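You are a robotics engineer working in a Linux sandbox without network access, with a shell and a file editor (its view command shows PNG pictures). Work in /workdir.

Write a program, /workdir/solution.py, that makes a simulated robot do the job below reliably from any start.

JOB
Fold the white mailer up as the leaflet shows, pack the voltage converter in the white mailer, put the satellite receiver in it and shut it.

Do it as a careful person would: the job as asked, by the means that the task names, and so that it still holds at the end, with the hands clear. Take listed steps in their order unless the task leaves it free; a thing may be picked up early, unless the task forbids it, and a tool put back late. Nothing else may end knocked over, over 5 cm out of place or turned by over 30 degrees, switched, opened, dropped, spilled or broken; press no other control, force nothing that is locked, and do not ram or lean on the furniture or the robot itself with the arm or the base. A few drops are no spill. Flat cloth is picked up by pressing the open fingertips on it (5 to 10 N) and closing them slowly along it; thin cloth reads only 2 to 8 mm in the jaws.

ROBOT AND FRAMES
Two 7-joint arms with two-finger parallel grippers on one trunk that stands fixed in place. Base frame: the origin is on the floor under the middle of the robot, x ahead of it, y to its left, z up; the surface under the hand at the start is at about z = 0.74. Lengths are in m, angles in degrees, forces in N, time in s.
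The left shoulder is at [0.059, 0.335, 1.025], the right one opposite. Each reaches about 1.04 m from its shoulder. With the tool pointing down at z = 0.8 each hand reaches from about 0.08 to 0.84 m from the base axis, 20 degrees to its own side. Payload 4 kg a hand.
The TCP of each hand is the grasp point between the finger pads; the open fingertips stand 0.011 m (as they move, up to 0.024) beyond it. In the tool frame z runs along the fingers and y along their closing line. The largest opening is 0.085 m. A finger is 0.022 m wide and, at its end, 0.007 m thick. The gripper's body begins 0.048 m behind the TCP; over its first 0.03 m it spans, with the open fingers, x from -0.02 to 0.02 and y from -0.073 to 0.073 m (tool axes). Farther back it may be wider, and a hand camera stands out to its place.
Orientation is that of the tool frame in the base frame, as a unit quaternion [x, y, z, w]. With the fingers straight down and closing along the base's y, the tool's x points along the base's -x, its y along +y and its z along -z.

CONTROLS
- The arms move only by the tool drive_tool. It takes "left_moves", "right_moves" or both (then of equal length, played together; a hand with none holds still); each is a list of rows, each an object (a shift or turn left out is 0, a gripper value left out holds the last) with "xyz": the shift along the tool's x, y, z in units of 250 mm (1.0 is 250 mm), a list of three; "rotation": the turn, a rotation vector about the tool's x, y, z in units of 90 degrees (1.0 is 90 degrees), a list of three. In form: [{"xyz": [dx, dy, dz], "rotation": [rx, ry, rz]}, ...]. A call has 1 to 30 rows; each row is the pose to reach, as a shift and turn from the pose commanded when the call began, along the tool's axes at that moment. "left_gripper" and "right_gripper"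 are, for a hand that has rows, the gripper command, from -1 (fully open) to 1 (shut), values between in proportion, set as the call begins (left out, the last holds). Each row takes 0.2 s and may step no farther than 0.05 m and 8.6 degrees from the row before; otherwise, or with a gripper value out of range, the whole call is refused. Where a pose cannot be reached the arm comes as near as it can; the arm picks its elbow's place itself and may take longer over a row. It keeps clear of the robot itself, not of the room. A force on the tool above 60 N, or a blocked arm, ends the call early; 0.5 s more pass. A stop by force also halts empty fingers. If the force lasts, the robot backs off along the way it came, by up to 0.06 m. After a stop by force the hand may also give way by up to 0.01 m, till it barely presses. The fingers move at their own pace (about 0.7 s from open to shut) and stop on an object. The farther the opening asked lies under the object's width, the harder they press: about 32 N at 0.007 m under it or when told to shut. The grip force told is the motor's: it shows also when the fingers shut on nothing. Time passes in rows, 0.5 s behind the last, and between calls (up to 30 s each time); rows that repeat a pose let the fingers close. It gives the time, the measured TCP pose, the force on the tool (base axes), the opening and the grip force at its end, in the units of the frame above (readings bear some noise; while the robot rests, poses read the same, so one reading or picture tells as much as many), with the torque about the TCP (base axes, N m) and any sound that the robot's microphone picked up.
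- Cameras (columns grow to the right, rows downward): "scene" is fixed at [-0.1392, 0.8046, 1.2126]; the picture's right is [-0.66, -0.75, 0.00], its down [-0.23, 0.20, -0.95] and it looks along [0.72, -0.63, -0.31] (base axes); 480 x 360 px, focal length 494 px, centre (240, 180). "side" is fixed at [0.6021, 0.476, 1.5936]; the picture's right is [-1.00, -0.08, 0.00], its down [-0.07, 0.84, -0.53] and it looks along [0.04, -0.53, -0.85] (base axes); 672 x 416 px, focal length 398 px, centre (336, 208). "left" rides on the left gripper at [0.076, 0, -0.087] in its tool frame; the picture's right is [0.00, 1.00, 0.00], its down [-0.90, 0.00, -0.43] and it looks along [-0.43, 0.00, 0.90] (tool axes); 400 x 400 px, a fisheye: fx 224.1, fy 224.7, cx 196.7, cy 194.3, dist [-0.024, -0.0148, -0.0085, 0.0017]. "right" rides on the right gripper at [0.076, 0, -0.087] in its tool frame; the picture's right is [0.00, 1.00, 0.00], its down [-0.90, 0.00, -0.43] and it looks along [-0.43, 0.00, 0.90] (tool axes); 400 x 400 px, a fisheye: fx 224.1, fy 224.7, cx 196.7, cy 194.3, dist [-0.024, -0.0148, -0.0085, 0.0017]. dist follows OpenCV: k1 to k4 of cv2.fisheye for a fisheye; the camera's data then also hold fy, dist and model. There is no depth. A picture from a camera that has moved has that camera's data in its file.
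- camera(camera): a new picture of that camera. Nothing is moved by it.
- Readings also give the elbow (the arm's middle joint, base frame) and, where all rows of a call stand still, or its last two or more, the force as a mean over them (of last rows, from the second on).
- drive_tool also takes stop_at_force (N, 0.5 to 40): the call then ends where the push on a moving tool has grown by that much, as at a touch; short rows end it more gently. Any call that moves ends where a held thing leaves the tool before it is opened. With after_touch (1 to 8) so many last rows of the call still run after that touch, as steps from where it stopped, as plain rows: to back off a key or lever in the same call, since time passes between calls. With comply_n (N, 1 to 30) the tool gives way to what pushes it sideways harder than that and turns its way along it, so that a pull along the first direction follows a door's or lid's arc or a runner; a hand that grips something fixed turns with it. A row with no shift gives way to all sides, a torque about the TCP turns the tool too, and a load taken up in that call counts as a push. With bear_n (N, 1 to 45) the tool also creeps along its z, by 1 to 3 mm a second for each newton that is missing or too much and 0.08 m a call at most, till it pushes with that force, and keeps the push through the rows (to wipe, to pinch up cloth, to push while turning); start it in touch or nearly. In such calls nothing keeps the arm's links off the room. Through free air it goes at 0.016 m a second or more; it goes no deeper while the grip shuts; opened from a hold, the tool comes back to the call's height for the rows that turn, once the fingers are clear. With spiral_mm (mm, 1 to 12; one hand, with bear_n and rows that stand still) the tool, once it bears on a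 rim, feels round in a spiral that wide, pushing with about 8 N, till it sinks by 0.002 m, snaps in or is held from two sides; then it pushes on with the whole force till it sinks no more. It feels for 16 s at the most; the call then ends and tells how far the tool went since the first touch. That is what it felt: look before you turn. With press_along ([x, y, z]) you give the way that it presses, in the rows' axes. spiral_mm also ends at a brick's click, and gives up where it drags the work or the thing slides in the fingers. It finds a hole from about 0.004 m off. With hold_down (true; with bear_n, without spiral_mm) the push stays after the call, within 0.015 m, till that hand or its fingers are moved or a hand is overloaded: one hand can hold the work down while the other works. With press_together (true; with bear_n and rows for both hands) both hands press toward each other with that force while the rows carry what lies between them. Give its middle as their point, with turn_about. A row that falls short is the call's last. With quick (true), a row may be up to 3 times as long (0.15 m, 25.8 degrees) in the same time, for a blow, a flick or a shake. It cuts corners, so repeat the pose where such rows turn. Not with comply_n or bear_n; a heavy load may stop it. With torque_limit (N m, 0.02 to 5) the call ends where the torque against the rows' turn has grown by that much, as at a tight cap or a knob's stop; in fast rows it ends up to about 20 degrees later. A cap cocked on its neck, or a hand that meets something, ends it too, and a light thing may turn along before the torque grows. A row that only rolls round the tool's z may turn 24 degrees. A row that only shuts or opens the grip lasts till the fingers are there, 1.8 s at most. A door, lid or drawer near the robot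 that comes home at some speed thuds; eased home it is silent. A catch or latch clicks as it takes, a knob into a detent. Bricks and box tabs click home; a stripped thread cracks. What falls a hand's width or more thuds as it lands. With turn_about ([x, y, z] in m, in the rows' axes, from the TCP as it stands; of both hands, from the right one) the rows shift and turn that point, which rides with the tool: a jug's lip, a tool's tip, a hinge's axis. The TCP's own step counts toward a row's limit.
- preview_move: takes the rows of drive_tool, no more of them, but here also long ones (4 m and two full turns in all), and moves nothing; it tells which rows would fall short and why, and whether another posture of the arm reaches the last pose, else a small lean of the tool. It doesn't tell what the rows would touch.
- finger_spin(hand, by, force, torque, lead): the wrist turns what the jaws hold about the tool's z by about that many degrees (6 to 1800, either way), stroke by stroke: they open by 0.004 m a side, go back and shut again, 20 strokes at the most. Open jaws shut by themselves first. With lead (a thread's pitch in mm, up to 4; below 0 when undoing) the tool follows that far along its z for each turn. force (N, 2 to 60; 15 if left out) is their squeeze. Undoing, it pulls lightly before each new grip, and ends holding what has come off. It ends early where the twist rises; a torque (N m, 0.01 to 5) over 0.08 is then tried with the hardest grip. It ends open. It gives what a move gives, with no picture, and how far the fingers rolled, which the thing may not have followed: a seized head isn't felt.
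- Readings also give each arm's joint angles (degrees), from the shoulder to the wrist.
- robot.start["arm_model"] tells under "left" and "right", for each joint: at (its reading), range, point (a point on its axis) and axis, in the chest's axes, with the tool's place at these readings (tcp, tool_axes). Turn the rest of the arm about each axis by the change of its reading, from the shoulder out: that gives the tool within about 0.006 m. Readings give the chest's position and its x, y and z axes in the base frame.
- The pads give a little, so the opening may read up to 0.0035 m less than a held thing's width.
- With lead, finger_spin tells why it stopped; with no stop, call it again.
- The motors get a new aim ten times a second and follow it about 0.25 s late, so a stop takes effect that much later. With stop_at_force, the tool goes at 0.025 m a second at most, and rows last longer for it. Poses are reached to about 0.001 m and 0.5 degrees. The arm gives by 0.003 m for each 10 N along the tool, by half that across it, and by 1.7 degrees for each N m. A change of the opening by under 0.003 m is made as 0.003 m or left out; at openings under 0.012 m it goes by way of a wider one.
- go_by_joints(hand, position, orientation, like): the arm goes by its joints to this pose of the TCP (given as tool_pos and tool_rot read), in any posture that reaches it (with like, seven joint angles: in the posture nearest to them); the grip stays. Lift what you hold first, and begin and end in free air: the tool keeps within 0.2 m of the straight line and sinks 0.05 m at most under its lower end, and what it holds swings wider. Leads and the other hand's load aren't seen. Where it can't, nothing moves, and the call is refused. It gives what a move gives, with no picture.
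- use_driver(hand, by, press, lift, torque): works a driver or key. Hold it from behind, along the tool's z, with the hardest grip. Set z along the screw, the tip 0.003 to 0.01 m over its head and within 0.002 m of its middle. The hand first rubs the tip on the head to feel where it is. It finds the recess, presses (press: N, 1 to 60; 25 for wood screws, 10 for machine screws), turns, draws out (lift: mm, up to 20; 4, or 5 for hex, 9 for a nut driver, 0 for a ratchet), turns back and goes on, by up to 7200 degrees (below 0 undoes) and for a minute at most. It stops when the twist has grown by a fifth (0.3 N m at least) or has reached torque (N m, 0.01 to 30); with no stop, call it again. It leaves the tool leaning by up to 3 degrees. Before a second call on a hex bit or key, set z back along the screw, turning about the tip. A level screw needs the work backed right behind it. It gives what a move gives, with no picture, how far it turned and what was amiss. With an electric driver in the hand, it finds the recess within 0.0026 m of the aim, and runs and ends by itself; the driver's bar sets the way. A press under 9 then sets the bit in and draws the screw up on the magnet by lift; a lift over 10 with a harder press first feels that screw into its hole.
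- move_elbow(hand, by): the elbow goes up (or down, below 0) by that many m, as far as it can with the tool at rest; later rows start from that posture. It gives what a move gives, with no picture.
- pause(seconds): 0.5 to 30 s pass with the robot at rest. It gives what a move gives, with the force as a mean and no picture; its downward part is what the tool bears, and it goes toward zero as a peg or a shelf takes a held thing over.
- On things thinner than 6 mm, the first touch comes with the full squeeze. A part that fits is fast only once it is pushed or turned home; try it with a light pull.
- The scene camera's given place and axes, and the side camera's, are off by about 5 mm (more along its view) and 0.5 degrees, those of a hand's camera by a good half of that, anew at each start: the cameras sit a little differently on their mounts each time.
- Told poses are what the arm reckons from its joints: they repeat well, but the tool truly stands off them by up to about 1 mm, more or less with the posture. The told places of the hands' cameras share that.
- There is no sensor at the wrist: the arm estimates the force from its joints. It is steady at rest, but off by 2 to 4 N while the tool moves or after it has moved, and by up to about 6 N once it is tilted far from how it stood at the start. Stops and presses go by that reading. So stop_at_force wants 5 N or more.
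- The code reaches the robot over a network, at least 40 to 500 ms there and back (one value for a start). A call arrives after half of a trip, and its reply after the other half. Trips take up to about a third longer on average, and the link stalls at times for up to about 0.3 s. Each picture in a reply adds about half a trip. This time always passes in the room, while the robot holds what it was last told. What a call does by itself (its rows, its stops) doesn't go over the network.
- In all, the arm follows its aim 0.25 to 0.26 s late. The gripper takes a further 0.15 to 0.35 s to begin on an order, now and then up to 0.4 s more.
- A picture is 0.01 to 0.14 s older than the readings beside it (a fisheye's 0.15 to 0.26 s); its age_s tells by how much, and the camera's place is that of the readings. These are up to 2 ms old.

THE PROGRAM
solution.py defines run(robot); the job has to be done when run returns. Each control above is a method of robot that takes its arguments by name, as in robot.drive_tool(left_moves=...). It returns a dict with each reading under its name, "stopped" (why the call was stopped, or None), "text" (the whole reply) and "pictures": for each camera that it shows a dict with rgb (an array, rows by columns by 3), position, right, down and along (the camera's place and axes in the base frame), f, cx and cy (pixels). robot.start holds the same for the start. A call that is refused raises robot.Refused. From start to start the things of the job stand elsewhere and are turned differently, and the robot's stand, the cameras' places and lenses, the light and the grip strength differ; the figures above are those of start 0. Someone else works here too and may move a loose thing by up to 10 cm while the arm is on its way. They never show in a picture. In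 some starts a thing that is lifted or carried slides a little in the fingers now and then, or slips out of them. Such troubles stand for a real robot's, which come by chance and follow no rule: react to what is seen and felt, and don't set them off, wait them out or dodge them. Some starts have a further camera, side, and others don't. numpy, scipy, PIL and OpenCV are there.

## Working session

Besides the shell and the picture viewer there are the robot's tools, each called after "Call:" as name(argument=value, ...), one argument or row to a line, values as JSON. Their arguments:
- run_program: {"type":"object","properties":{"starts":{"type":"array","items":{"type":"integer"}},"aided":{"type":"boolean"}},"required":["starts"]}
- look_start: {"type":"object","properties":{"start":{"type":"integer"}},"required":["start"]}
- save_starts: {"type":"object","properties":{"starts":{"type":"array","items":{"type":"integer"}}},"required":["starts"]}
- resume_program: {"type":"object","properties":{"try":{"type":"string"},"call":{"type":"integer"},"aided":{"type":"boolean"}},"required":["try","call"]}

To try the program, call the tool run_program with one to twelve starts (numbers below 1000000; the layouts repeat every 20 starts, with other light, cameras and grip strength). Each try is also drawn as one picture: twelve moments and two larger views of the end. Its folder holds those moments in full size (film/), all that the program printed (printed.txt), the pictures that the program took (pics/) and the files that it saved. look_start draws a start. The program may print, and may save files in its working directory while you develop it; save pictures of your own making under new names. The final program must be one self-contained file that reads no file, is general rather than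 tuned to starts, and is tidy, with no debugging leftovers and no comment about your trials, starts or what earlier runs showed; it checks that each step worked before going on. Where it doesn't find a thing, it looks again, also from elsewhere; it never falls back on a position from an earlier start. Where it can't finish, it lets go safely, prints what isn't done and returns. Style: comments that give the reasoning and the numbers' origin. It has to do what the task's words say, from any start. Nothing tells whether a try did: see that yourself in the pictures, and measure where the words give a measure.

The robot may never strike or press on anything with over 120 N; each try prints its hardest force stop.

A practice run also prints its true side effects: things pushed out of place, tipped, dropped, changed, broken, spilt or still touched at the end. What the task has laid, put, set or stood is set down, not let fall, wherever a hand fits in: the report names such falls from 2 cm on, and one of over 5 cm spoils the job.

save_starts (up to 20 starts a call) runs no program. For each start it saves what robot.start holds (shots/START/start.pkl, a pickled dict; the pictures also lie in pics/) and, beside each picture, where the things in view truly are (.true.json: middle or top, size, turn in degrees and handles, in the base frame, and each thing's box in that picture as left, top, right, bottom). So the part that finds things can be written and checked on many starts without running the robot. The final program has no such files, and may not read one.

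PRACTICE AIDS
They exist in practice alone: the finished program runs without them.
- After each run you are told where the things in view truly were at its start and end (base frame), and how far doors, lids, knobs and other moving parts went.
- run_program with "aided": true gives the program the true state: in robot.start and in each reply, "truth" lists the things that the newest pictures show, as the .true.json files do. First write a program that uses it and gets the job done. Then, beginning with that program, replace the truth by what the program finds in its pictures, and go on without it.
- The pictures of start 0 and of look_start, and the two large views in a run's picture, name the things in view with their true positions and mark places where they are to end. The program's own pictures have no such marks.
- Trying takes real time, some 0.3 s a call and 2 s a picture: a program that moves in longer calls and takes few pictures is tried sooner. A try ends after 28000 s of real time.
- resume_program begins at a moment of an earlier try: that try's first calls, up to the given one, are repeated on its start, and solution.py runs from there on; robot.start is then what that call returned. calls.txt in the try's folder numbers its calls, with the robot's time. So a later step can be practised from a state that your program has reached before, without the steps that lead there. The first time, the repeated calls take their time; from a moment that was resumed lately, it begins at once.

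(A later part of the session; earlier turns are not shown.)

```bash
cd /workdir; ls; wc -l src/*.py; cat mk.sh; cat ed.py; cat rs.py; cat lg.sh
```

```text
b1.py
chk.py
ed.py
exp.py
geo.py
ikm.py
last.sh
lg.sh
lib.py
log.txt
mk.sh
model.py
ov.py
pics
plan.py
poses.pkl
rs.py
runs
s2.sh
short.sh
shots
sk.py
solution.py
src
src_old
start0
t1.py
t10.py
t11.py
t12.py
t13.py
t14.py
t15.py
t16.py
t17.py
t18.py
t19.py
t2.py
t20.py
t21.py
t22.py
t23.py
t24.py
t25.py
t26.py
t27.py
t28.py
t29.py
t3.py
t30.py
t31.py
t32.py
t33.py
t4.py
t5.py
t6.py
t7.py
t8.py
t9.py
tools_common.py
v
vt.py
  102 src/a_geo.py
  153 src/b_vis.py
  209 src/c_arm.py
  134 src/d_look.py
  358 src/e_fold.py
   92 src/f_pack.py
  322 src/g_job.py
   88 src/z_dev.py
 1458 total
#!/bin/bash
cd /workdir; cat src/[a-y]_*.py src/z_dev.py $1 > solution.py; python chk.py
def sub(f,*pairs):
    s=open('/workdir/src/'+f).read()
    for a,b in zip(pairs[::2],pairs[1::2]):
        assert s.count(a)==1,(f,a,s.count(a)); s=s.replace(a,b)
    open('/workdir/src/'+f,'w').write(s)
# usage: python rs.py RUN N body.py  -> solution.py that resumes with the state after call N and runs body(rig)
import sys,pickle,subprocess,numpy as np
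run,N,body=sys.argv[1],int(sys.argv[2]),sys.argv[3]
f=open(f'runs/{run}/trace.pkl','rb'); T=[]
try:
    while 1: T.append(pickle.load(f))
except EOFError: pass
t=next((t for t in T if t['n']>N),T[-1])
try: model=pickle.load(open(f'runs/{run}/model.pkl','rb'))
except Exception: model=pickle.load(open('shots/4/start.pkl','rb'))['arm_model']
s=f'''
def _run(robot):
    DEV['n']={N}
    robot.start.setdefault('arm_model',{model!r})
    rig=Rig(robot); rig.box=Place(*{tuple(map(float,t['box']))}); rig.angles={ {k:float(v) for k,v in t['angles'].items()} }
    for h,m,a in zip(rig.hands,{[m.tolist() for m in t['mounts']]},{[[a.tolist() for a in x] for x in t['aims']]}):
        rig.mounts[h]=np.array(m); h.aim=np.array(a[0]),np.array(a[1])
    body(rig)
'''
open('/tmp/extra.py','w').write(s+open(body).read()); subprocess.run(['./mk.sh','/tmp/extra.py'])
#!/bin/bash
# lg.sh RUN pattern
grep -E "$2" /workdir/runs/$1/log.txt | sed -E 's/the commanded pose is now the measured one//; s/approached as far as the arm can//; s/ d=\(/ (/g' | cut -c1-${3:-170}
```

```bash
cd /workdir; cat src/a_geo.py src/b_vis.py
```

```text
import cv2
import numpy as np
from scipy.optimize import least_squares
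from scipy.spatial.transform import Rotation

TABLE = 0.74
X, Y, Z = np.eye(3)


def sind(a):
    return np.sin(np.radians(a))


def cosd(a):
    return np.cos(np.radians(a))


def unit(v):
    return v / np.linalg.norm(v, axis=-1, keepdims=True)


def rot(axis, degrees):
    return Rotation.from_rotvec(np.asarray(axis) * np.radians(degrees)).as_matrix()


def turn_between(a, b):
    """The turn from orientation a to b, as a rotation vector in a's axes."""
    return Rotation.from_matrix(a.T @ b).as_rotvec()


def wrap(degrees, period=360):
    return (degrees + period / 2) % period - period / 2


class Place:
    """Where a thing lies on the table. Its own axes are u, v, z, in mm; at yaw -90
    u points to the robot's right and v away from it."""

    def __init__(self, x, y, yaw):
        self.x, self.y, self.yaw = x, y, yaw
        self.origin = np.array([x, y, TABLE])
        self.axes = rot(Z, yaw)

    def base(self, q):
        return self.origin + np.asarray(q, float) @ self.axes.T / 1000

    def local(self, p):
        return (p - self.origin) @ self.axes * 1000

    def shifted(self, u, v, turn=0):
        return Place(*self.base([u, v, 0])[:2], self.yaw + turn)

    def toward(self, other, part):
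        x, y, _ = self.origin + (other.origin - self.origin) * part
        return Place(x, y, self.yaw + wrap(other.yaw - self.yaw) * part)

    def near(self, other, mm, degrees):
        return (np.linalg.norm(self.local(other.origin)) < mm
                and abs(wrap(self.yaw - other.yaw)) < degrees)


CARD = 3.0


def panel_table():
    """name: (parent, a point on the hinge, the hinge's axis, outline), on the flat blank."""
    def both_sides(half):
        return half + [(-u, v) for u, v in reversed(half)]

    panels = {
        'floor': (None, (0, 0), X, both_sides([(93.4, -54), (93.4, 54)])),
        'front': ('floor', (0, -54), -X, both_sides([(5, -106), (12, -114.5), (90, -114.5), (90, -54)])),
        'back': ('floor', (0, 54), X, both_sides([(90, 54), (90, 115)])),
        'lid': ('back', (0, 115), X, both_sides([(82, 115), (82, 219.5)])),
        'flap': ('lid', (0, 219.5), X, both_sides([(77, 219.5), (77, 255), (71, 268), (58, 274)])),
    }
    tabs = [(u, v + middle) for middle in (-28, 28) for u, v in ((219, -11), (222.8, -9), (222.8, 9), (219, 11))]
    for side, s in (('right', 1), ('left', -1)):
        ear = [(90, 57), (139, 57), (139, 97), (115, 112), (90, 112)]
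        for name, parent, outline in (
                ('outer', 'floor', [(93.4, -54), (154.3, -54), (154.3, 54), (93.4, 54)]),
                ('top', side + ' outer', [(154.3, -52), (161, -52), (161, 52), (154.3, 52)]),
                ('inner', side + ' top', [(161, -51), (219, -48)] + tabs + [(219, 48), (161, 51)]),
                ('front ear', 'front', [(u, -v) for u, v in ear]),
                ('back ear', 'back', ear),
                ('wing', 'lid', [(82, 117), (95, 120), (110, 130), (123, 144), (134, 160), (134, 194), (82, 212)])):
            panels[f'{side} {name}'] = (parent, (s * outline[0][0], 0), -s * Y, [(s * u, v) for u, v in outline])
    return panels


PANELS = panel_table()


def folded(angles):
    """name: (corners, normal) of each panel's middle plane, with the hinges at these angles."""
    frames, shape = {None: (np.eye(3), np.zeros(3))}, {}
    for name, (parent, point, axis, outline) in PANELS.items():
        R0, t0 = frames[parent]
        R, hinge = rot(axis, angles.get(name, 0)), np.array([*point, CARD / 2])
        R, t = frames[name] = R0 @ R, R0 @ (hinge - R @ hinge) + t0
        shape[name] = np.c_[outline, np.full(len(outline), CARD / 2)] @ R.T + t, R[:, 2]
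    return shape


def tint(rgb):
    """Blue against red: low on the wood, whether lit or shaded, and high on white or grey."""
    return np.log((rgb[..., 2] + 4) / (rgb[..., 0] + 4))


def grid(half, cell):
    """Points (u, v, 0) of a square top view; u grows with the column and v with the row."""
    u, v = np.meshgrid(*[np.arange(-half, half + cell / 2, cell)] * 2)
    return np.stack([u, v, 0 * u], -1)


class View:
    """One picture of a hand's fisheye camera."""

    def __init__(self, picture, mount, hand=None):
        self.picture, self.hand = picture, hand
        self.rgb = np.asarray(picture['rgb'], np.float32)
        self.eye, self.axes = self.camera(mount)

    def camera(self, mount):
        """The camera's place, given its mount's error: a shift (mm) and a turn (degrees) in its own axes."""
        axes = Rotation.from_matrix(np.array([self.picture[k] for k in ('right', 'down', 'along')]).T)
        return (self.picture['position'] + axes.apply(mount[:3] / 1000),
                (axes * Rotation.from_rotvec(np.radians(mount[3:]))).as_matrix())

    def rays(self, points):
        return unit((points - self.eye) @ self.axes)

    def colours(self, points):
        """What the picture shows at a 2D array of points (base frame); black where it has nothing."""
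        p, d = self.picture, self.rays(points)
        off = np.arccos(np.clip(d[..., 2], -1, 1))
        bent = off * (1 + sum(k * off ** (2 * i + 2) for i, k in enumerate(p['dist'])))
        scale = np.where(off < np.radians(56), bent / np.maximum(np.sin(off), 1e-9), 1e3)
        return cv2.remap(self.rgb, np.float32(p['cx'] + p['f'] * d[..., 0] * scale),
                         np.float32(p['cy'] + p['fy'] * d[..., 1] * scale), cv2.INTER_LINEAR)

    def onto(self, points, z=TABLE):
        """Where the lines of sight through these points meet the level z."""
        d = points - self.eye
        return self.eye + d * (z - self.eye[2]) / np.minimum(d[..., 2:], -0.01)

    def gauge(self, place):
        """Takes the wood's tint and brightness from around a place."""
        rgb = self.colours(place.base(grid(330, 10))).reshape(-1, 3)
        rgb = rgb[rgb[:, 0] > 0.4 * np.percentile(rgb[:, 0], 90)]
        self.wood = np.percentile(tint(rgb), 25)
        self.bright = np.median(rgb[tint(rgb) < self.wood + 0.1, 0])

    def kinds(self, rgb):
        """1 for white, -1 for wood, 0 for what is too dark to tell."""
        return np.where(tint(rgb) > self.wood + 0.28, 1, -1) * (rgb[..., 0] > 0.4 * self.bright)

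    def card(self, points):
        """From 1 for card to -1 for wood; 0 for the black fingers. Card that faces down is lit by the
        table and takes on its tint, but is then far darker."""
        rgb = self.colours(points)
        light = rgb[..., 0] / self.bright
        return np.clip((tint(rgb) - self.wood - 0.2 * np.log(light + 0.01) - 0.24) / 0.07, -1, 1) * (light > 0.25)


def faces(view, place, shape):
    """The face that each panel turns to the camera. Only the faces are white: cut edges are brown."""
    eye = place.local(view.eye)
    return {name: corners + normal * np.sign((eye - corners[0]) @ normal) * CARD / 2
            for name, (corners, normal) in shape.items()}


def shadows(view, place, shape):
    """Each panel's outline as the camera sees it against the table, in the place's axes."""
    return {name: place.local(view.onto(place.base(corners)))[:, :2] for name, corners in faces(view, place, shape).items()}


def stencil(outlines, half, cell):
    mask = np.zeros((int(2 * half / cell) + 1,) * 2, np.uint8)
    for outline in outlines:
        cv2.fillPoly(mask, [np.int32(np.round((np.clip(outline, -5000, 5000) + half) / cell * 16))], 1, shift=4)
    return mask


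def rough_place(views, guess, angles, reach, turns):
    """Slides the mailer's silhouette over the top views: card inside it, wood in a band around it."""
    cell, half = 5, 300
    shape, sure, best = folded(angles), settled(angles), (-np.inf, guess)
    for turn in turns:
        place, match = guess.shifted(0, 0, turn), 0
        for view in views:
            outlines = shadows(view, place, shape)
            inside = stencil([outlines[name] for name in outlines if name in sure], half, cell)
            band = cv2.dilate(inside, np.ones((9, 9), np.uint8)) > stencil(outlines.values(), half, cell)
            match += cv2.matchTemplate(np.float32(view.card(place.base(grid(half + reach, cell)))),
                                       np.float32(inside / inside.sum() - band / band.sum()), cv2.TM_CCORR)
        _, score, _, (column, row) = cv2.minMaxLoc(match)
        if score > best[0]:
            best = score, place.shifted(column * cell - reach, row * cell - reach)
    return best[1]


def find_edges(view, place, shape, reach):
    """Looks across the silhouette every 4 mm, up to reach mm either way, for the step from card to
    wood. Gives each step's ray and the edge it belongs to, and how many spots were looked at."""
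    outlines = shadows(view, place, shape)
    half = 400
    mask = stencil(outlines.values(), half, 1)
    spots, normals, edges, names = [], [], [], []
    for name, corners in faces(view, place, shape).items():
        outline = outlines[name]
        sense = np.sign(cv2.contourArea(np.float32(outline), True))
        for i in range(len(outline)):
            a, b = outline[i - 1], outline[i]
            length = np.linalg.norm(b - a)
            for s in np.arange(3, min(length, 500) - 2, 4):
                spots.append(a + (b - a) * s / length)
                normals.append(sense * np.array([b[1] - a[1], a[0] - b[0]]) / length)
                edges.append((corners[i - 1], corners[i]) if sense > 0 else (corners[i], corners[i - 1]))
                names.append(name)
    spots, normals, edges, names = map(np.array, (spots, normals, edges, names))
    outer = np.abs(spots).max(1) < half - 12
    for gap in (2, 5, 8):
        column, row = np.clip(np.round(spots + gap * normals + half), 0, 2 * half).astype(int).T
        outer &= mask[row, column] == 0
    spots, normals, edges, names = spots[outer], normals[outer], edges[outer], names[outer]

    offsets = np.arange(-reach - 6, reach + 6.1, 0.5)
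    across = spots[:, None] + offsets[:, None] * normals[:, None]
    rgb = view.colours(place.base(np.concatenate([across, 0 * across[..., :1]], -1)))
    means = cv2.blur(rgb, (7, 1))
    inside, outside = means[:, :-18], means[:, 18:]
    usable = (view.kinds(inside) != 0) & (view.kinds(outside) == -1)
    white = cv2.blur(np.clip((tint(rgb) - view.wood - 0.1) / 0.3, 0, 1), (9, 1))
    steps = (white[:, 5:-13] - white[:, 13:-5]) * usable
    rows, best = np.arange(len(spots)), steps.argmax(1)
    inside, outside = inside[rows, best], outside[rows, best]
    found = (steps[rows, best] > 0.35) & (tint(inside) - tint(outside) > 0.2)
    # Blue beyond the wood's share of it is nil on the wood and mixes linearly across the blurred edge.
    share = outside[:, 2] / np.maximum(outside[:, 0], 1)
    window = rgb[rows[:, None], best[:, None] + np.arange(2, 17)]
    level = (window[..., 2] - share[:, None] * window[..., 0]) / np.maximum(inside[:, 2] - share * inside[:, 0], 1)[:, None]
    at = offsets[best + 2] + 0.5 * (np.clip(2 * level - 0.5, 0, 1).sum(1) - 0.5)
    points = spots + at[:, None] * normals
    rays = view.rays(place.base(np.c_[points, 0 * at]))
    return rays[found], edges[found], names[found], len(spots)


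def misses(eye, axes, place, rays, edges):
    """By how many mm each ray passes outside its edge."""
    eye, rays = place.local(eye), rays @ axes.T @ place.axes
    a, b = edges[:, 0] - eye, edges[:, 1] - eye
    across = unit(np.cross(a, b))
    distance = np.linalg.norm(np.cross(a, unit(b - a)), axis=1) / np.maximum(np.linalg.norm(np.cross(rays, unit(b - a)), axis=1), 0.2)
    return distance * (across * rays).sum(1)
```

```bash
cd /workdir; cat src/c_arm.py
```

```text
class Upset(Exception):
    """A step went otherwise than planned."""


def finger_reach(width):
    """How far the fingertips stand beyond the TCP, in mm: they swing on links of 37 by 44 mm."""
    return 11 + np.sqrt(37 ** 2 + 44 ** 2 - (37 - (85.3 - width) / 2) ** 2) - 44


def fingertip(width=0, finger=0):
    """In the tool's axes: the gripping edge of one fingertip (+1 or -1), or the middle between them."""
    return np.array([0, finger * width / 2, finger_reach(width)])


SHUT = fingertip()
DOWNWARD = np.array([-Y, -X, -Z]).T
SQUARE = Place(0.46, 0.085, -90)


class Hand:
    """One arm. Poses are written for the right hand in the mailer's axes, and mirrored for the left."""

    def __init__(self, rig, name, side):
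        self.rig, self.name, self.side = rig, name, side
        self.queue, self.opening, self.carrying = [], None, False
        self.aim = self.pose

    def reading(self, key):
        return np.array(self.rig.reply[f'{self.name}_{key}'])

    @property
    def pose(self):
        return self.reading('tool_pos'), Rotation.from_quat(self.reading('tool_rot')).as_matrix()

    @property
    def width(self):
        return 1000 * self.reading('grip_width')

    @property
    def load(self):
        return self.reading('ft_force')[2]

    def at(self, u, v, z, out=0, fwd=0, roll=0, yaw=0, tip=SHUT, place=None):
        """The pose with the point tip of the tool at (u, v, z). The wrist leans outward by out and
        toward the robot by fwd; the camera faces the robot at roll 0, and the other hand at 90."""
        place = place or self.rig.box
        mirror, own = np.array([self.side, 1, 1]), np.array([1, self.side, 1])
        R = rot(Z, yaw) @ rot(X, fwd) @ rot(Y, out) @ rot(Z, -roll) @ DOWNWARD
        R = place.axes @ (mirror[:, None] * R * own)
        return place.base(mirror * [u, v, z]) - R @ (own * tip) / 1000, R

    def in_reach(self, pose):
        """Leans a pose toward the shoulder, about the fingertips, till the wrist is within the arm's length."""
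        p, R = pose
        shoulder, tips = np.array([0.059, -0.335 * self.side, 1.025]), p + R @ SHUT / 1000
        for lean in range(0, 40, 2):
            leaned = rot(unit(np.cross(tips - shoulder, Z)), lean) @ R
            if np.linalg.norm(tips - 0.334 * leaned[:, 2] - shoulder) < 0.715:
                break
        return tips - leaned @ SHUT / 1000, leaned

    def where(self, tip=SHUT):
        p, R = self.pose
        return self.rig.box.local(p + R @ (tip * [1, self.side, 1]) / 1000) * [self.side, 1, 1]

    @property
    def last(self):
        return self.queue[-1] if self.queue else self.aim

    def grip(self, width):
        self.opening = width
        return self

    def plan(self, poses, step=40):
        """Queues straight moves through the poses, at most step mm and 8 degrees to a row."""
        for p, R in poses:
            p0, R0 = self.last
            turn = turn_between(R0, R)
            n = max(1, int(np.ceil(max(np.linalg.norm(p - p0) * 1000 / step, np.degrees(np.linalg.norm(turn)) / 8) - 1e-6)))
            self.queue += [(p0 + (p - p0) * k / n, R0 @ Rotation.from_rotvec(turn * k / n).as_matrix())
                           for k in range(1, n + 1)]
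        return self

    def wait(self, rows):
        return self.plan([self.last] * rows)

    def lift(self, mm, step=30):
        p, R = self.last
        return self.plan([(p + Z * mm / 1000, R)], step)

    def bearing(self, R):
        """The roll of an orientation, counted the way round that the last joint can take."""
        x = swing(R[:, 2], -Z).apply(R[:, 0])
        return wrap(np.degrees(np.arctan2(x[1] * self.side, -x[0])) - 120) + 120

    def fly(self, *poses):
        """Queues quick rows through free air."""
        for p, R in poses:
            p0, R0 = self.last
            lean = swing(R0[:, 2], R[:, 2])
            roll = np.degrees(turn_between(lean.as_matrix() @ R0, R)[2])
            wanted = (self.bearing(R) - self.bearing(R0)) * self.side
            roll = wanted + wrap(roll - wanted)
            n = int(np.ceil(max(np.linalg.norm(p - p0) / 0.05, np.hypot(np.degrees(lean.magnitude()), roll) / 16) - 1e-6))
            self.queue += [(p0 + (p - p0) * k / n, (lean ** (k / n)).as_matrix() @ R0 @ rot(Z, roll * k / n))
                           for k in range(1, n + 1)]
        self.rig.quick = bool(self.queue) or self.rig.quick
        return self

    def go(self):
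        self.rig.play()

    def feel(self, pose):
        """Moves slowly toward a pose and tells whether something was touched on the way."""
        self.go()
        self.plan([pose], 5)
        return self.rig.play(stop_at_force=10)

    def go_like(self, pose, joints):
        """Goes through free air by the joints, which also settles where the elbow is."""
        p, R = pose
        try:
            self.rig.call('go_by_joints', hand=self.name, position=p.tolist(),
                          orientation=Rotation.from_matrix(R).as_quat().tolist(), like=[float(q) for q in joints])
        except Upset:
            self.fly(pose).go()
        else:
            self.aim = pose
            self.rig.true_up([self])


def swing(a, b):
    """The shortest turn from direction a to b."""
    axis = np.cross(a, b)
    size = np.linalg.norm(axis)
    return Rotation.from_rotvec(axis / max(size, 1e-9) * np.arctan2(size, a @ b))


class Rig:
    """The robot, with what is known of the mailer."""

    def __init__(self, robot):
        self.robot, self.reply = robot, robot.start
        self.left, self.right = self.hands = Hand(self, 'left', -1), Hand(self, 'right', 1)
        self.quick, self.clicks = False, 0
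        self.mounts = {hand: np.zeros(6) for hand in self.hands}
        self.box, self.angles = SQUARE, {}
        self.ground, self.views, self.tries, self.slot = None, [], 0, 0

    def other(self, hand):
        return self.left if hand is self.right else self.right

    def call(self, control, **arguments):
        try:
            self.reply = getattr(self.robot, control)(**arguments)
        except self.robot.Refused as refusal:
            raise Upset(f'a move was refused: {refusal}')
        self.clicks += sum(line.count('click') for line in self.reply['text'].splitlines() if line.startswith('heard'))

    def play(self, **options):
        """Plays both hands' queues together. Tells whether they ended at an awaited touch."""
        quick, self.quick = self.quick, False
        while any(hand.queue for hand in self.hands):
            n = min(30, max(len(hand.queue) for hand in self.hands))
            arguments, moving = {'quick': True} if quick else dict(options), {}
            for hand in self.hands:
                if not hand.queue:
                    continue
                poses, (p0, R0) = (hand.queue + [hand.last] * n)[:n], hand.aim
                arguments[hand.name + '_moves'] = [
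                    {'xyz': (R0.T @ (p - p0) / 0.25).tolist(), 'rotation': (turn_between(R0, R) / (np.pi / 2)).tolist()}
                    for p, R in poses]
                if hand.opening is not None:
                    arguments[hand.name + '_gripper'], hand.opening = 1 - 2 * hand.opening / 85, None
                moving[hand] = poses
            self.call('drive_tool', **arguments)
            stopped = self.reply['stopped']
            # Fingers that slide off a wall count as having lost a load; that is no reason to give up.
            halted = stopped and ('left the tool' not in stopped or any(hand.carrying for hand in self.hands))
            for hand, poses in moving.items():
                rest, hand.queue, hand.aim = hand.queue, [], hand.pose if stopped else poses[-1]
                if not stopped:
                    hand.queue = rest[n:]
                elif not halted:
                    hand.plan(rest[np.argmin([np.linalg.norm(p - hand.aim[0]) for p, _ in poses]):], 20)
            if halted and not options:
                raise Upset(stopped)
            if halted:
                return True
            if quick and not any(hand.queue for hand in self.hands):
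                self.true_up(moving)
        return False

    def true_up(self, hands):
        """In free air the hand is where it was told to be; if it is not, the count of the aim has slipped."""
        for hand in hands:
            (p, R), aim = hand.pose, hand.aim
            if np.linalg.norm(p - aim[0]) > 0.002 or np.linalg.norm(turn_between(R, aim[1])) > 0.015:
                hand.aim = p, R
                hand.plan([aim])
        self.play()

    def view(self, hand):
        picture = self.robot.camera(camera=hand.name)['pictures'][hand.name]
        view = View(picture, self.mounts[hand], hand)
        view.gauge(self.box)
        return view
```

```bash
cd /workdir; cat src/d_look.py
```

```text
def settled(angles):
    """The panels whose place is sure: those lying flat, and the walls once a side wall holds them."""
    latched = angles.get('right inner', 0) > 45
    sure = {None}
    for name, (parent, *_) in PANELS.items():
        walled = latched and name.split()[-1] in ('front', 'back', 'outer', 'top')
        if parent in sure and (walled or not angles.get(name)) and not (name == 'lid' and angles.get('back')):
            sure.add(name)
    return sure


def fit_place(views, place, angles, reaches=(14, 6, 3)):
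    """Moves the model till its edges lie on those seen. Gives the place and the mm of edge that agree."""
    shape, sure = folded(angles), list(settled(angles) - {None})
    for reach in reaches:
        sightings = []
        for view in views:
            rays, edges, names, _ = find_edges(view, place, shape, reach)
            keep = np.isin(names, sure)
            sightings.append((view, rays[keep], edges[keep]))

        def errors(x):
            return np.concatenate([misses(view.eye, view.axes, place.shifted(*x), rays, edges)
                                   for view, rays, edges in sightings] + [x / 30])

        result = least_squares(errors, np.zeros(3), loss='soft_l1', f_scale=0.5)
        place = place.shifted(*result.x)
    normals = unit(result.jac[:-3, :2][np.abs(result.fun[:-3]) < 1.5])
    return place, 4 * np.linalg.eigvalsh(normals.T @ normals)[0]


def find_place(views, guess, angles):
    """Tries the mailer where it was, and where its silhouette matches best within 130 mm."""
    rough = rough_place(views, guess, angles, 130, range(-40, 41, 5))
    rough = rough_place(views, rough, angles, 30, range(-6, 7, 3))
    stayed, moved = (fit_place(views, start, angles) for start in (guess, rough))
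    return moved if moved[1] > 1.3 * stayed[1] else stayed


def likeliest(views, place, angles, options):
    """Of several settings of the hinges, the one whose silhouette covers most card and least wood."""
    half, cell = 286, 2
    points, scores = grid(half, cell), np.zeros(len(options))
    for view in views:
        card = view.card(place.base(points)) * (np.abs(points[..., 0]) < 250)
        scores += [(card * stencil(shadows(view, place, folded(angles | option)).values(), half, cell)).sum()
                   for option in options]
    DBG.append(scores)
    return options[scores.argmax()]


def fit_mounts(views, place, mounts):
    """Finds how each camera truly sits on its hand, from views of the flat blank at several rolls."""
    shape, hands = folded({}), list(mounts)
    x = np.concatenate([mounts[hand] for hand in hands])
    for reach in (14, 6, 3):
        sightings = [(view, *find_edges(view, place, shape, reach)[:2]) for view in views]

        def errors(y):
            found = [misses(*view.camera(y[4 + 6 * hands.index(view.hand):][:6]), place.shifted(*y[:3]), rays, edges) - y[3]
                     for view, rays, edges in sightings]
            return np.concatenate(found + [y[4:] / np.tile([1, 1, 2, 0.1, 0.1, 0.1], 2) * 0.5])

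        result = least_squares(errors, np.r_[np.zeros(4), x], loss='soft_l1', f_scale=0.5)
        place, x = place.shifted(*result.x[:3]), result.x[4:]
        mounts = dict(zip(hands, x.reshape(2, 6)))
        for view in views:
            view.eye, view.axes = view.camera(mounts[view.hand])
    return place, mounts, np.median(np.abs(result.fun))


class Ground:
    """Where the table top is free, in cells of 5 mm around the spot that suits both arms best."""
    HALF, CELL = 450, 5

    def __init__(self, views, blank):
        points = SQUARE.base(grid(self.HALF, self.CELL))
        free = self.mask(blank, [c[:, :2] for c, _ in folded({}).values()], 15)
        for view in views:
            above_fingers = view.rays(points)[..., 1] < 0.07
            free |= (view.kinds(view.colours(points)) == -1) & above_fingers
        self.blocked = cv2.morphologyEx(1 - free, cv2.MORPH_OPEN, np.ones((3, 3), np.uint8))

    def mask(self, place, outlines, margin=0):
        outlines = [SQUARE.local(place.base(np.c_[o, np.zeros(len(o))]))[:, :2] for o in outlines]
        return cv2.dilate(stencil(outlines, self.HALF, self.CELL), np.ones((2 * margin // self.CELL + 1,) * 2, np.uint8))

    def spot(self, *rectangles):
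        """The free place nearest to the best one, for work that needs these (u, v from, v to) clear."""
        need = self.mask(SQUARE, [[(-u, a), (u, a), (u, b), (-u, b)] for u, a, b in rectangles])
        n = 24
        blocked = cv2.matchTemplate(np.float32(self.blocked), np.float32(need[n:-n, n:-n]), cv2.TM_CCORR)
        shifts = grid(n * self.CELL, self.CELL)
        cost = blocked * 3 + np.hypot(2 * shifts[..., 0], shifts[..., 1])
        return SQUARE.shifted(*shifts[np.unravel_index(cost.argmin(), cost.shape)][:2])


DEVICES = {'voltage converter': (74, 52), 'satellite receiver': (70, 48)}
LABEL = (51, 28)


def spot_devices(view, around, half, top):
    """name: place of each device in view whose top lies about top mm over the table. Its v is its long axis."""
    rgb = view.colours(around.base(grid(half, 1) + [0, 0, top]))
    light, groups = np.minimum(rgb[..., 0], rgb[..., 2]), []
    for level in np.geomspace(25, 245, 30):
        for contour in cv2.findContours(np.uint8(light > level), cv2.RETR_LIST, cv2.CHAIN_APPROX_NONE)[0]:
            area = cv2.contourArea(contour, True)
            if not 900 < -area < 4500:
                continue
            middle, (a, b), turn = cv2.minAreaRect(contour)
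            misfit = min(np.abs(np.subtract((max(a, b), min(a, b)), size)).max() for size in (LABEL, (72, 50)))
            if misfit < 6 and -area > 0.8 * a * b:
                group = next((g for g in groups if np.hypot(*np.subtract(g[0][:2], middle)) < 8), None)
                if group is None:
                    groups.append(group := [])
                group.append((*middle, turn + 90 * (a > b)))
    found = {}
    for group in sorted(groups, key=len):
        column, row, turn = np.array(group).T
        place = around.shifted(np.median(column) - half, np.median(row) - half, turn[0] + np.median(wrap(turn - turn[0], 180)))
        points = grid(32, 1) + [0, 0, top]
        rgb, u, v = view.colours(place.base(points)), np.abs(points[..., 0]), np.abs(points[..., 1])
        text, margin, case = (u < 8) & (v < 19), (u > 9) & (u < 13) & (v < 22), (u < 22) & ((u > 17) | (v > 28))
        printed = rgb[text, 2].mean() / rgb[margin, 2].mean()
        green = np.log((rgb[..., 1] + 4) / (rgb[..., 0] + 4))
        blue = np.percentile(green[case], 70) - np.median(green[margin])
        DBG.append((place, len(group), printed, blue, np.median(tint(rgb[margin])) - view.wood))
        if printed < 0.98:
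            found['satellite receiver' if blue > 0.17 else 'voltage converter'] = place
    return found
DBG = []
```

```bash
cd /workdir; cat src/e_fold.py
```

```text
def home(hand):
    """Clear of the mailer, with the camera on it."""
    return hand.at(100, 55, 245, roll=5)


def aside(hand):
    return hand.at(230, -20, 200, fwd=10, roll=30)


def before_lid(hand):
    return hand.at(105, -50, 235, fwd=15)


def press(hand, newtons, gap, stiffness=2.4):
    """From gap mm above a surface, sinks the aim till the arm's give makes this force."""
    start, depth = hand.last, 0.6 * newtons / stiffness
    hand.lift(-gap, 10).lift(-depth, 4).go()
    for _ in range(3):
        if hand.load > newtons - 4:
            return
        hand.lift(-min((newtons - hand.load) / stiffness, 9), 4).go()
    if hand.load < newtons - 10:
        raise Upset('nothing bears the hand')


def hold_flat(hand, u, v, out):
    """Pins the card to the table with the outer edge of the shut fingers."""
    tip = SHUT + [0, -7.5, 0]
    hand.grip(0).fly(hand.at(u + 10, v, 90, out, tip=tip), hand.at(u, v, 25, out, tip=tip)).go()
    press(hand, 45, 22)


def let_go(hand, z=90):
    """Takes a holding hand straight up."""
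    hand.lift(15, 8)
    hand.lift(z - hand.rig.box.local(hand.last[0])[2] + 24, 40)


def hook(hand, edge, normal, hinge_normal, radius, passes, **tool):
    """Starts a flat panel up: a pad pushes against its edge and rises, taking it along by friction."""
    edge, normal, hinge_normal = (np.array([*q, 0.0]) for q in (edge, normal, hinge_normal))
    tip, sunk, raised = tool['tip'], -2.2 * Z, 0

    def plan(points, step=40):
        return hand.plan([hand.at(*q, **tool) for q in points], step)

    def arc(z):
        r = radius - 0.7 * push
        inward = np.sqrt(r * r - raised ** 2) - np.sqrt(r * r - z * z)
        return edge - (push + more * min(z / 50, 1)) * normal - inward * hinge_normal + (z - raised) * Z

    hand.fly(hand.at(*edge + 7 * normal + 40 * Z, **tool)).go()
    for height, push, more in passes + passes[-1:] * 2:
        plan([edge + 7 * normal + z * Z for z in (20, 10, 5, 2.5, 1, 0)] + [edge + 6 * normal + sunk] * 2)
        plan([edge - d * normal + sunk for d in [*np.arange(-4, push, 2), push]] + [edge - push * normal]).go()
        aimed = -push
        for _ in range(3):
            lag = (hand.where(tip) - edge) @ normal - aimed
            if abs(lag - push) < 1.2:
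                break
            aimed -= push - lag
            plan([edge + aimed * normal + sunk, edge + aimed * normal]).go()
        else:
            raise Upset('no edge was felt')
        note(hand, f'hook lag={lag:.1f} aimed={aimed:.1f}', tip)
        edge = edge + (aimed + lag) * normal
        plan([arc(z) for z in [*np.arange(raised + 1, raised + 10), *np.arange(raised + 10, 30, 2), *np.arange(max(30, raised + 10), height, 4), height]]).go()
        lag = (hand.where(tip) - arc(height)) @ hinge_normal
        note(hand, f'hooktop lag={lag:.1f}', tip)
        low = arc(0.32 * height)
        plan([arc(0.78 * height), arc(0.53 * height), low, low + (push + more + 7) * normal], 15)
        if lag > 1.2 and height == passes[-1][0]:
            return edge
        raised = 0.04 * radius
    raise Upset('the edge slips off the pad')


def front_wall(rig):
    hand, u, length, hinge = rig.right, 30, 60.5, -54
    tool = dict(fwd=3, roll=90, tip=fingertip(85, -1))
    angle, rig.angles['front'] = rig.angles.get('front', 0), 68

    def behind(a, back=0, up=0):
        if a < 90:
            return hand.at(u, hinge - (length - 3.5) * cosd(a) - back, length * sind(a) - 12 + up, **tool)
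        r = length - 12
        return hand.at(u, hinge + 1 - r * cosd(a) - 1.5 * sind(a), 2.5 + r * sind(a) - 1.5 * cosd(a), **tool)

    start = max(14, angle - 6)
    hand.grip(85).fly(hand.at(u + 60, -125, 120, **tool))
    if angle < 12:
        hinge = hook(hand, (u, hinge - length), (0, -1), (0, -1), length, [(29, 8, 1.5)], **tool)[1] + length
    else:
        hand.fly(behind(start, 13, 50)).go()
    hand.plan([behind(start, 13, 1.5)] + [behind(a) for a in [*range(start, 138, 6), 140]], 10).go()
    note(hand, 'front fold', tool['tip'])
    hand.plan([behind(a) for a in range(140, 60, -12)] + [hand.at(u, -95, z, **tool) for z in (50, 100)], 20).go()


def back_wall(rig, top):
    hand, radius = rig.right, 150
    tool = dict(fwd=-3, roll=90, tip=fingertip(85, 1))
    angle, rig.angles['back'] = rig.angles.get('back', 0), 0.55 * top - 13

    def at(a, r, drop):
        return hand.at(114, 54 + r * cosd(a), r * sind(a) - drop, **tool)

    def behind(a):
        return at(a, radius - 0.5, 14) if a < 90 else at(a, radius - 14, 0)

    start = max(8, angle - 6)
    hand.grip(85)
    if angle < 12:
        hand.fly(hand.at(130, 150, 130, yaw=-19, **tool))
        hook(hand, (108, 204.5), (sind(19), cosd(19)), (0, 1), radius + 0.5, [(56, 4.5, 0), (98, 4, -0.5)], yaw=-19, **tool)
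    else:
        hand.fly(at(start, radius + 8, -70)).go()
    hand.plan([at(start, radius + 10, 14)], 20)
    hand.plan([behind(a) for a in [*range(start, top, 5), top]], 15).go()
    note(hand, 'back fold', tool['tip'])
    low = top / 2 - 12
    hand.plan([behind(a) for a in np.arange(top, low, -8)] + [at(low, radius, 14), at(low, radius, -56)], 25).go()


EAR_PATHS = {
    'back': [(158, 75, 80, 18, 18), (160, 88, 40, 19, 18), (154, 97, 24, 22, 18), (142, 98, 20, 26, 18),
             (141, 80, 21, 28, 18), (140, 70, 23, 28, 18), (136, 57, 27, 28, 17), (129, 45, 29, 28, 15),
             (120, 35, 30, 26, 12), (110, 28, 32, 23, 10), (99, 25, 34, 20, 8), (87, 27, 37, 17, 6),
             (75, 33, 39, 15, 4), (63, 42, 35, 15, 4), (54, 53, 29, 15, 4)],
    'front': [(130, -106, 80, 0, -6), (130, -106, 35, 0, -6), (131, -90, 32, 0, -5), (132, -75, 29, 0, -2),
              (131, -58, 28, 0, 2), (127, -45, 29, 0, 3), (120, -35, 30, 0, 4), (110, -28, 32, 0, 5),
              (99, -25, 34, 0, 6), (87, -27, 37, 2, 6), (76, -32, 39, 3, 6), (64, -41, 35, 4, 6), (55, -51, 30, 4, 6)],
}


def ear(hand, wall):
    keys = EAR_PATHS[wall]
    path = [hand.at(*key) for key in keys]
    hand.rig.angles.update({f'{hand.name} {wall} ear': 87, wall: 56})
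    if wall == 'back':
        hand.fly(hand.at(165, 30, 170, 10, 10))
    hand.grip(0).fly(path[0]).go()
    hand.plan(path[1:4], 10).go()
    hand.plan(path[4:-4], 10).plan(path[-4:], 8).go()
    note(hand, 'ear top')
    u, v, _, out, fwd = keys[-6]
    hand.plan(path[-2:-7:-1] + [hand.at(u + 8, v, 90, out, fwd)], 20).go()


def raise_side(hand):
    width = 60
    tip = fingertip(width, -1)
    hand.grip(width).fly(hand.at(226, 0, 120, 4, tip=tip))
    hook(hand, (219, 0), (1, 0), (1, 0), 85, [(46.5, 5.5, 0)], out=4, tip=tip + [0, 0, 0.5])

    def behind(a):
        r, out = np.interp(a, [5, 20, 35, 70], [120, 113, 110, 108]), np.interp(a, [5, 30, 70], [8, 12, 15])
        return 93.4 + r * cosd(a) - 9 * sind(out), 1.5 + r * sind(a) - 9 * cosd(out), out, min(8, a / 7)

    def plan(keys, step):
        return hand.plan([hand.at(u, 0, z, out, fwd, tip=tip) for u, z, out, fwd in keys], step)

    over = [(110, 102, 17, 8), (95, 104, 20, 8), (78, 102, 23, 8), (62, 95, 25, 8), (53, 85, 25, 8)]
    plan([(226, 3, 8, 0)] + [behind(a) for a in [*range(5, 27, 3), *range(30, 71, 5)]], 12)
    plan(over, 8).go()
    note(hand, 'side over', tip)
    plan(over[::-1] + [(140, 92, 15, 8), (165, 88, 10, 8)], 12)
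    plan([(165, 135, 10, 8)], 25).go()


def hold_ears(hand):
    def at(z, width, fwd=0, v=0, u=90):
        return hand.at(u, v, z, fwd=fwd, roll=90, tip=fingertip(width))

    hand.grip(85).fly(at(100, 85, v=2)).go()
    hand.plan([at(70, 85, v=2), at(62, 85, v=2), at(57, 85, v=2)], 15).go()
    note(hand, 'ears touch', fingertip(85))
    for width, z in ((60, 57), (40, 55)):
        hand.grip(width).plan([at(z, width)] * 2).go()
        note(hand, 'ears', fingertip(width))
    hand.grip(20).plan([at(51, 20, 4, 2), at(48, 20, 8, 4, 88), at(45, 20, 10, 5, 88), at(43, 20, 10, 5, 88)]).go()
    note(hand, 'ears', fingertip(20))


def roll_side(hand):
    def plan(keys, width, step=40):
        return hand.plan([hand.at(u, 0, z, out, 8, tip=fingertip(width, 1)) for u, z, out in keys], step)

    hand.grip(50)
    plan([(190, 135, 5), (190, 78, 5)], 50, 20)
    plan([(170, 80, 5), (150, 88, 5), (125, 100, 5), (105, 105, 10), (85, 105, 17), (66, 99, 25), (55, 86, 30), (52, 74, 30)], 50, 8)
    plan([(51, 62, 24), (49, 48, 14), (48, 34, 0)], 50, 6).go()
    note(hand, 'rolled', fingertip(50, 1))
    hand.grip(35)
    plan([(62, 26, 0)] * 3, 35).go()


def squeeze_side(hand):
    steps = [(24, 24), (19, 17), (16, 10), (13, 0)]
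    for _ in range(5):
        for width, order in steps:
            hand.grip(order).plan([hand.at(95.5, 0, 21, fwd=8, tip=fingertip(width, -1))] * 3).go()
        note(hand, f'squeeze', fingertip(hand.width, -1))
        if hand.width < 7:
            raise Upset('the side wall is not between the fingers')
        if hand.width < 12:
            return
        steps = [(hand.width + 4, hand.width + 4), (hand.width - 3, 0)]
    raise Upset('the inner wall does not come up to the outer one')


WALL = 90.3


def latch_side(hand):
    rig = hand.rig

    def at(v, z, fwd):
        return hand.at(WALL, v, z, fwd=fwd)

    hand.grip(16).plan([at(0, 22, 8)] * 3 + [at(10, 27, 20), at(25, 33, 35), at(37, 36, 45)], 10)
    for _ in range(3):
        hand.plan([at(37, 27, 45)], 5).go()
        hand.grip(0).wait(4).go()
        note(hand, 'shut')
        hand.plan([at(37, 12, 45)], 3).go()
        for _ in range(5):
            limit = 44 if rig.clicks >= 2 else 51
            if hand.load > limit - 2:
                break
            hand.lift(-min((limit - hand.load) / 2.2, 6), 2).go()
        hand.wait(5).plan([at(37, 22, 45)], 5).go()
        note(hand, f'eased clicks={rig.clicks}')
        if rig.clicks >= 2:
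            break
        hand.grip(16).plan([at(37, 33, 45)] * 3)
    hand.go()
    hand.grip(25).plan([at(37, 26, 45)] * 2 + [at(35, 36, 45), at(25, 38, 35)], 12)
    hand.plan([at(5, 70, 30), at(-30, 125, 20)], 25).go()
    hand.fly(before_lid(hand)).go()


def take_wall(hand, goal, depth, v=-10, z=42, fwd=22):
    """Pinches a finished side wall, slides the box to goal and presses it on the table."""
    rig = hand.rig
    hand.grip(35).fly(before_lid(hand), hand.at(WALL, -40, 125, fwd=22)).go()
    hand.plan([hand.at(WALL, -22, 74, fwd=22)], 30)
    if hand.feel(hand.at(WALL, -14, 50, fwd=22)):
        raise Upset('a finger came down on the wall')
    hand.plan([hand.at(WALL, v, z, fwd=fwd)], 20).go()
    hand.grip(0).wait(1).go()
    if not 7 < hand.width < 12:
        raise Upset('the wall is not between the fingers')
    hand.plan([hand.at(WALL, v, z, fwd=fwd, place=rig.box.toward(goal, k / 4)) for k in range(1, 5)], 15)
    rig.box = goal
    hand.lift(-depth, 3).go()
    note(hand, 'pinch')


def leave_wall(hand, depth):
    hand.lift(depth, 4).go()
    hand.grip(28).wait(3).plan([hand.at(WALL, -20, 68, fwd=22), hand.at(WALL, -40, 125, fwd=22)], 30).go()
    hand.fly(before_lid(hand))


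WING_PATH = [(180, -10, 160, 10, 10, 30), (172, 78, 130, 14, 0, 15), (124, 78, 110, 28, 0), (120, 66.5, 106, 30, 0),
             (121.5, 51.5, 106, 30, 3), (116.6, 35, 106, 30, 6), (104.5, 22, 106, 28, 10), (91, 16, 106, 25, 15),
             (72, 16, 108, 20, 22), (54.5, 25.5, 110, 15, 28), (46.5, 36.5, 110, 12, 30), (44.5, 44, 110, 12, 30),
             (44, 49, 110, 12, 30)]


def wing(hand):
    path = [hand.at(*key) for key in WING_PATH]
    hand.rig.angles[hand.name + ' wing'] = 94
    hand.grip(0).fly(path[0]).go()
    hand.plan(path[1:3], 30).go()
    hand.plan(path[3:], 8).wait(4).go()
    note(hand, 'wing top')
    hand.plan(path[-2:-7:-1] + [hand.at(110, -5, 125, 25, 15), hand.at(130, -30, 150, 15, 15)], 15).go()


def on_flap(lid, flap, r):
    """(v, z) on the tuck flap's outer face, r mm from its hinge, with lid and flap at these angles."""
    a = lid + flap
    return 54 - 104.5 * sind(lid) - r * sind(a) + 1.5 * cosd(a), 62.5 + 104.5 * cosd(lid) + r * cosd(a) + 1.5 * sind(a)


def tuck_flap(rig):
    hand = rig.right
    start, rig.angles['flap'] = rig.angles.get('flap', 0), 56
    v, z = on_flap(0, start, 54.5)
    deeper = 3.5 + 2 * rig.tries
    hand.grip(0).fly(hand.at(110, -30, 240, 10, 10), hand.at(0, 40, 250, 10, 10)).go()
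    hand.plan([hand.at(0, v + 1, z + 5, 10, 10)], 15).plan([hand.at(0, v, z - deeper, 10, 10)], 2)
    for lid, flap in ((3, 8), (6, 17), (5, 30), (4, 50), (3, 70), (2, 90), (0, 110)):
        v, z = on_flap(lid, flap, 54.5)
        if flap > start:
            hand.plan([hand.at(0, v, z - deeper * (flap < 60), 10, 15 if flap < 100 else 25)], 6)
    hand.go()
    note(hand, 'flap')
    hand.plan([hand.at(0, -25, 170, 10, 20), hand.at(0, -25, 220, 10, 20)], 15).go()


def shut_lid(rig):
    hand, stop = rig.right, rig.left
    lid, flap = rig.angles.get('lid', 0), rig.angles['flap'] + 4

    def behind(u, v, z):
        return stop.at(u, v, z, 50, -15, 180, 20)

    def front_finger(lid, flap, above=0, fwd=0):
        v, z = on_flap(lid, flap, 30)
        return hand.at(0, v, z + above, fwd=fwd + np.interp(lid, [30, 70], [-15, 24]), roll=90, tip=fingertip(40, -1))

    def rear_finger(lid, fwd, width=55, r=64):
        return hand.at(0, 54 - r * sind(lid) + 1.5 * cosd(lid), 62.5 + r * cosd(lid) + 1.5 * sind(lid),
                       fwd=fwd, roll=90, tip=fingertip(width, 1))

    stop.grip(0).fly(stop.at(190, 0, 140, 25, 10, 60), behind(150, 110, 90), behind(60, 95, 55))
    hand.grip(40).fly(hand.at(60, -10, 250, roll=60), front_finger(lid, flap, 40, 12)).go()
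    stop.plan([behind(10, 73, 35)], 25).plan([behind(10, 66.3, 35)], 3)
    hand.plan([front_finger(lid, flap, 5)], 10).wait(3)
    hand.plan([front_finger(lid, a) for a in (30, 60, 90, 116) if a > flap], 8)
    hand.plan([front_finger(a, 119) for a in (15, 30, 45, 60, 65, 70) if a > lid], 8).go()
    note(hand, 'tucked')
    rig.angles.update(lid=91, flap=88)
    hand.grip(55).plan([rear_finger(70, 24, 40), rear_finger(72, 18), rear_finger(74, 12)])
    hand.plan([rear_finger(80, 0), rear_finger(85, -5), rear_finger(97, -5)], 4).go()
    note(hand, 'lid down')
    hand.lift(100)
    stop.plan([behind(20, 85, 45), behind(150, 110, 110)], 30).go()
    stop.fly(stop.at(190, 0, 160, 25, 10, 60))


def drag(rig, goal):
    """Slides the blank with a fingertip of each hand on its outer walls."""
    start = rig.box

    def at(hand, place, z):
        near = min(p.base([140 * hand.side, 0, 0])[0] for p in (start, goal)) < 0.39
        return hand.at(140, 0, z, 10, -15 if near else 10, yaw=-hand.side * wrap(place.yaw + 90),
                       tip=SHUT + [-11 if near else 11, -7.6, 0], place=place)

    for hand in rig.hands:
        hand.grip(0).fly(at(hand, start, 110), at(hand, start, 25))
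    rig.play()
    n = 1 + int(max(np.linalg.norm(start.local(goal.origin)) / 12, abs(wrap(goal.yaw - start.yaw)) / 3))
    for hand in rig.hands:
        hand.plan([at(hand, start, 6)], 10).plan([at(hand, start, -1)], 3)
    rig.play()
    note(rig.left, 'drag'), note(rig.right, 'drag')
    for hand in rig.hands:
        hand.plan([at(hand, start.toward(goal, k / n), -1) for k in range(1, n + 1)]).wait(1)
        hand.plan([at(hand, goal, 8)], 4).plan([at(hand, goal, 80)])
    rig.play()
    rig.box = goal
```

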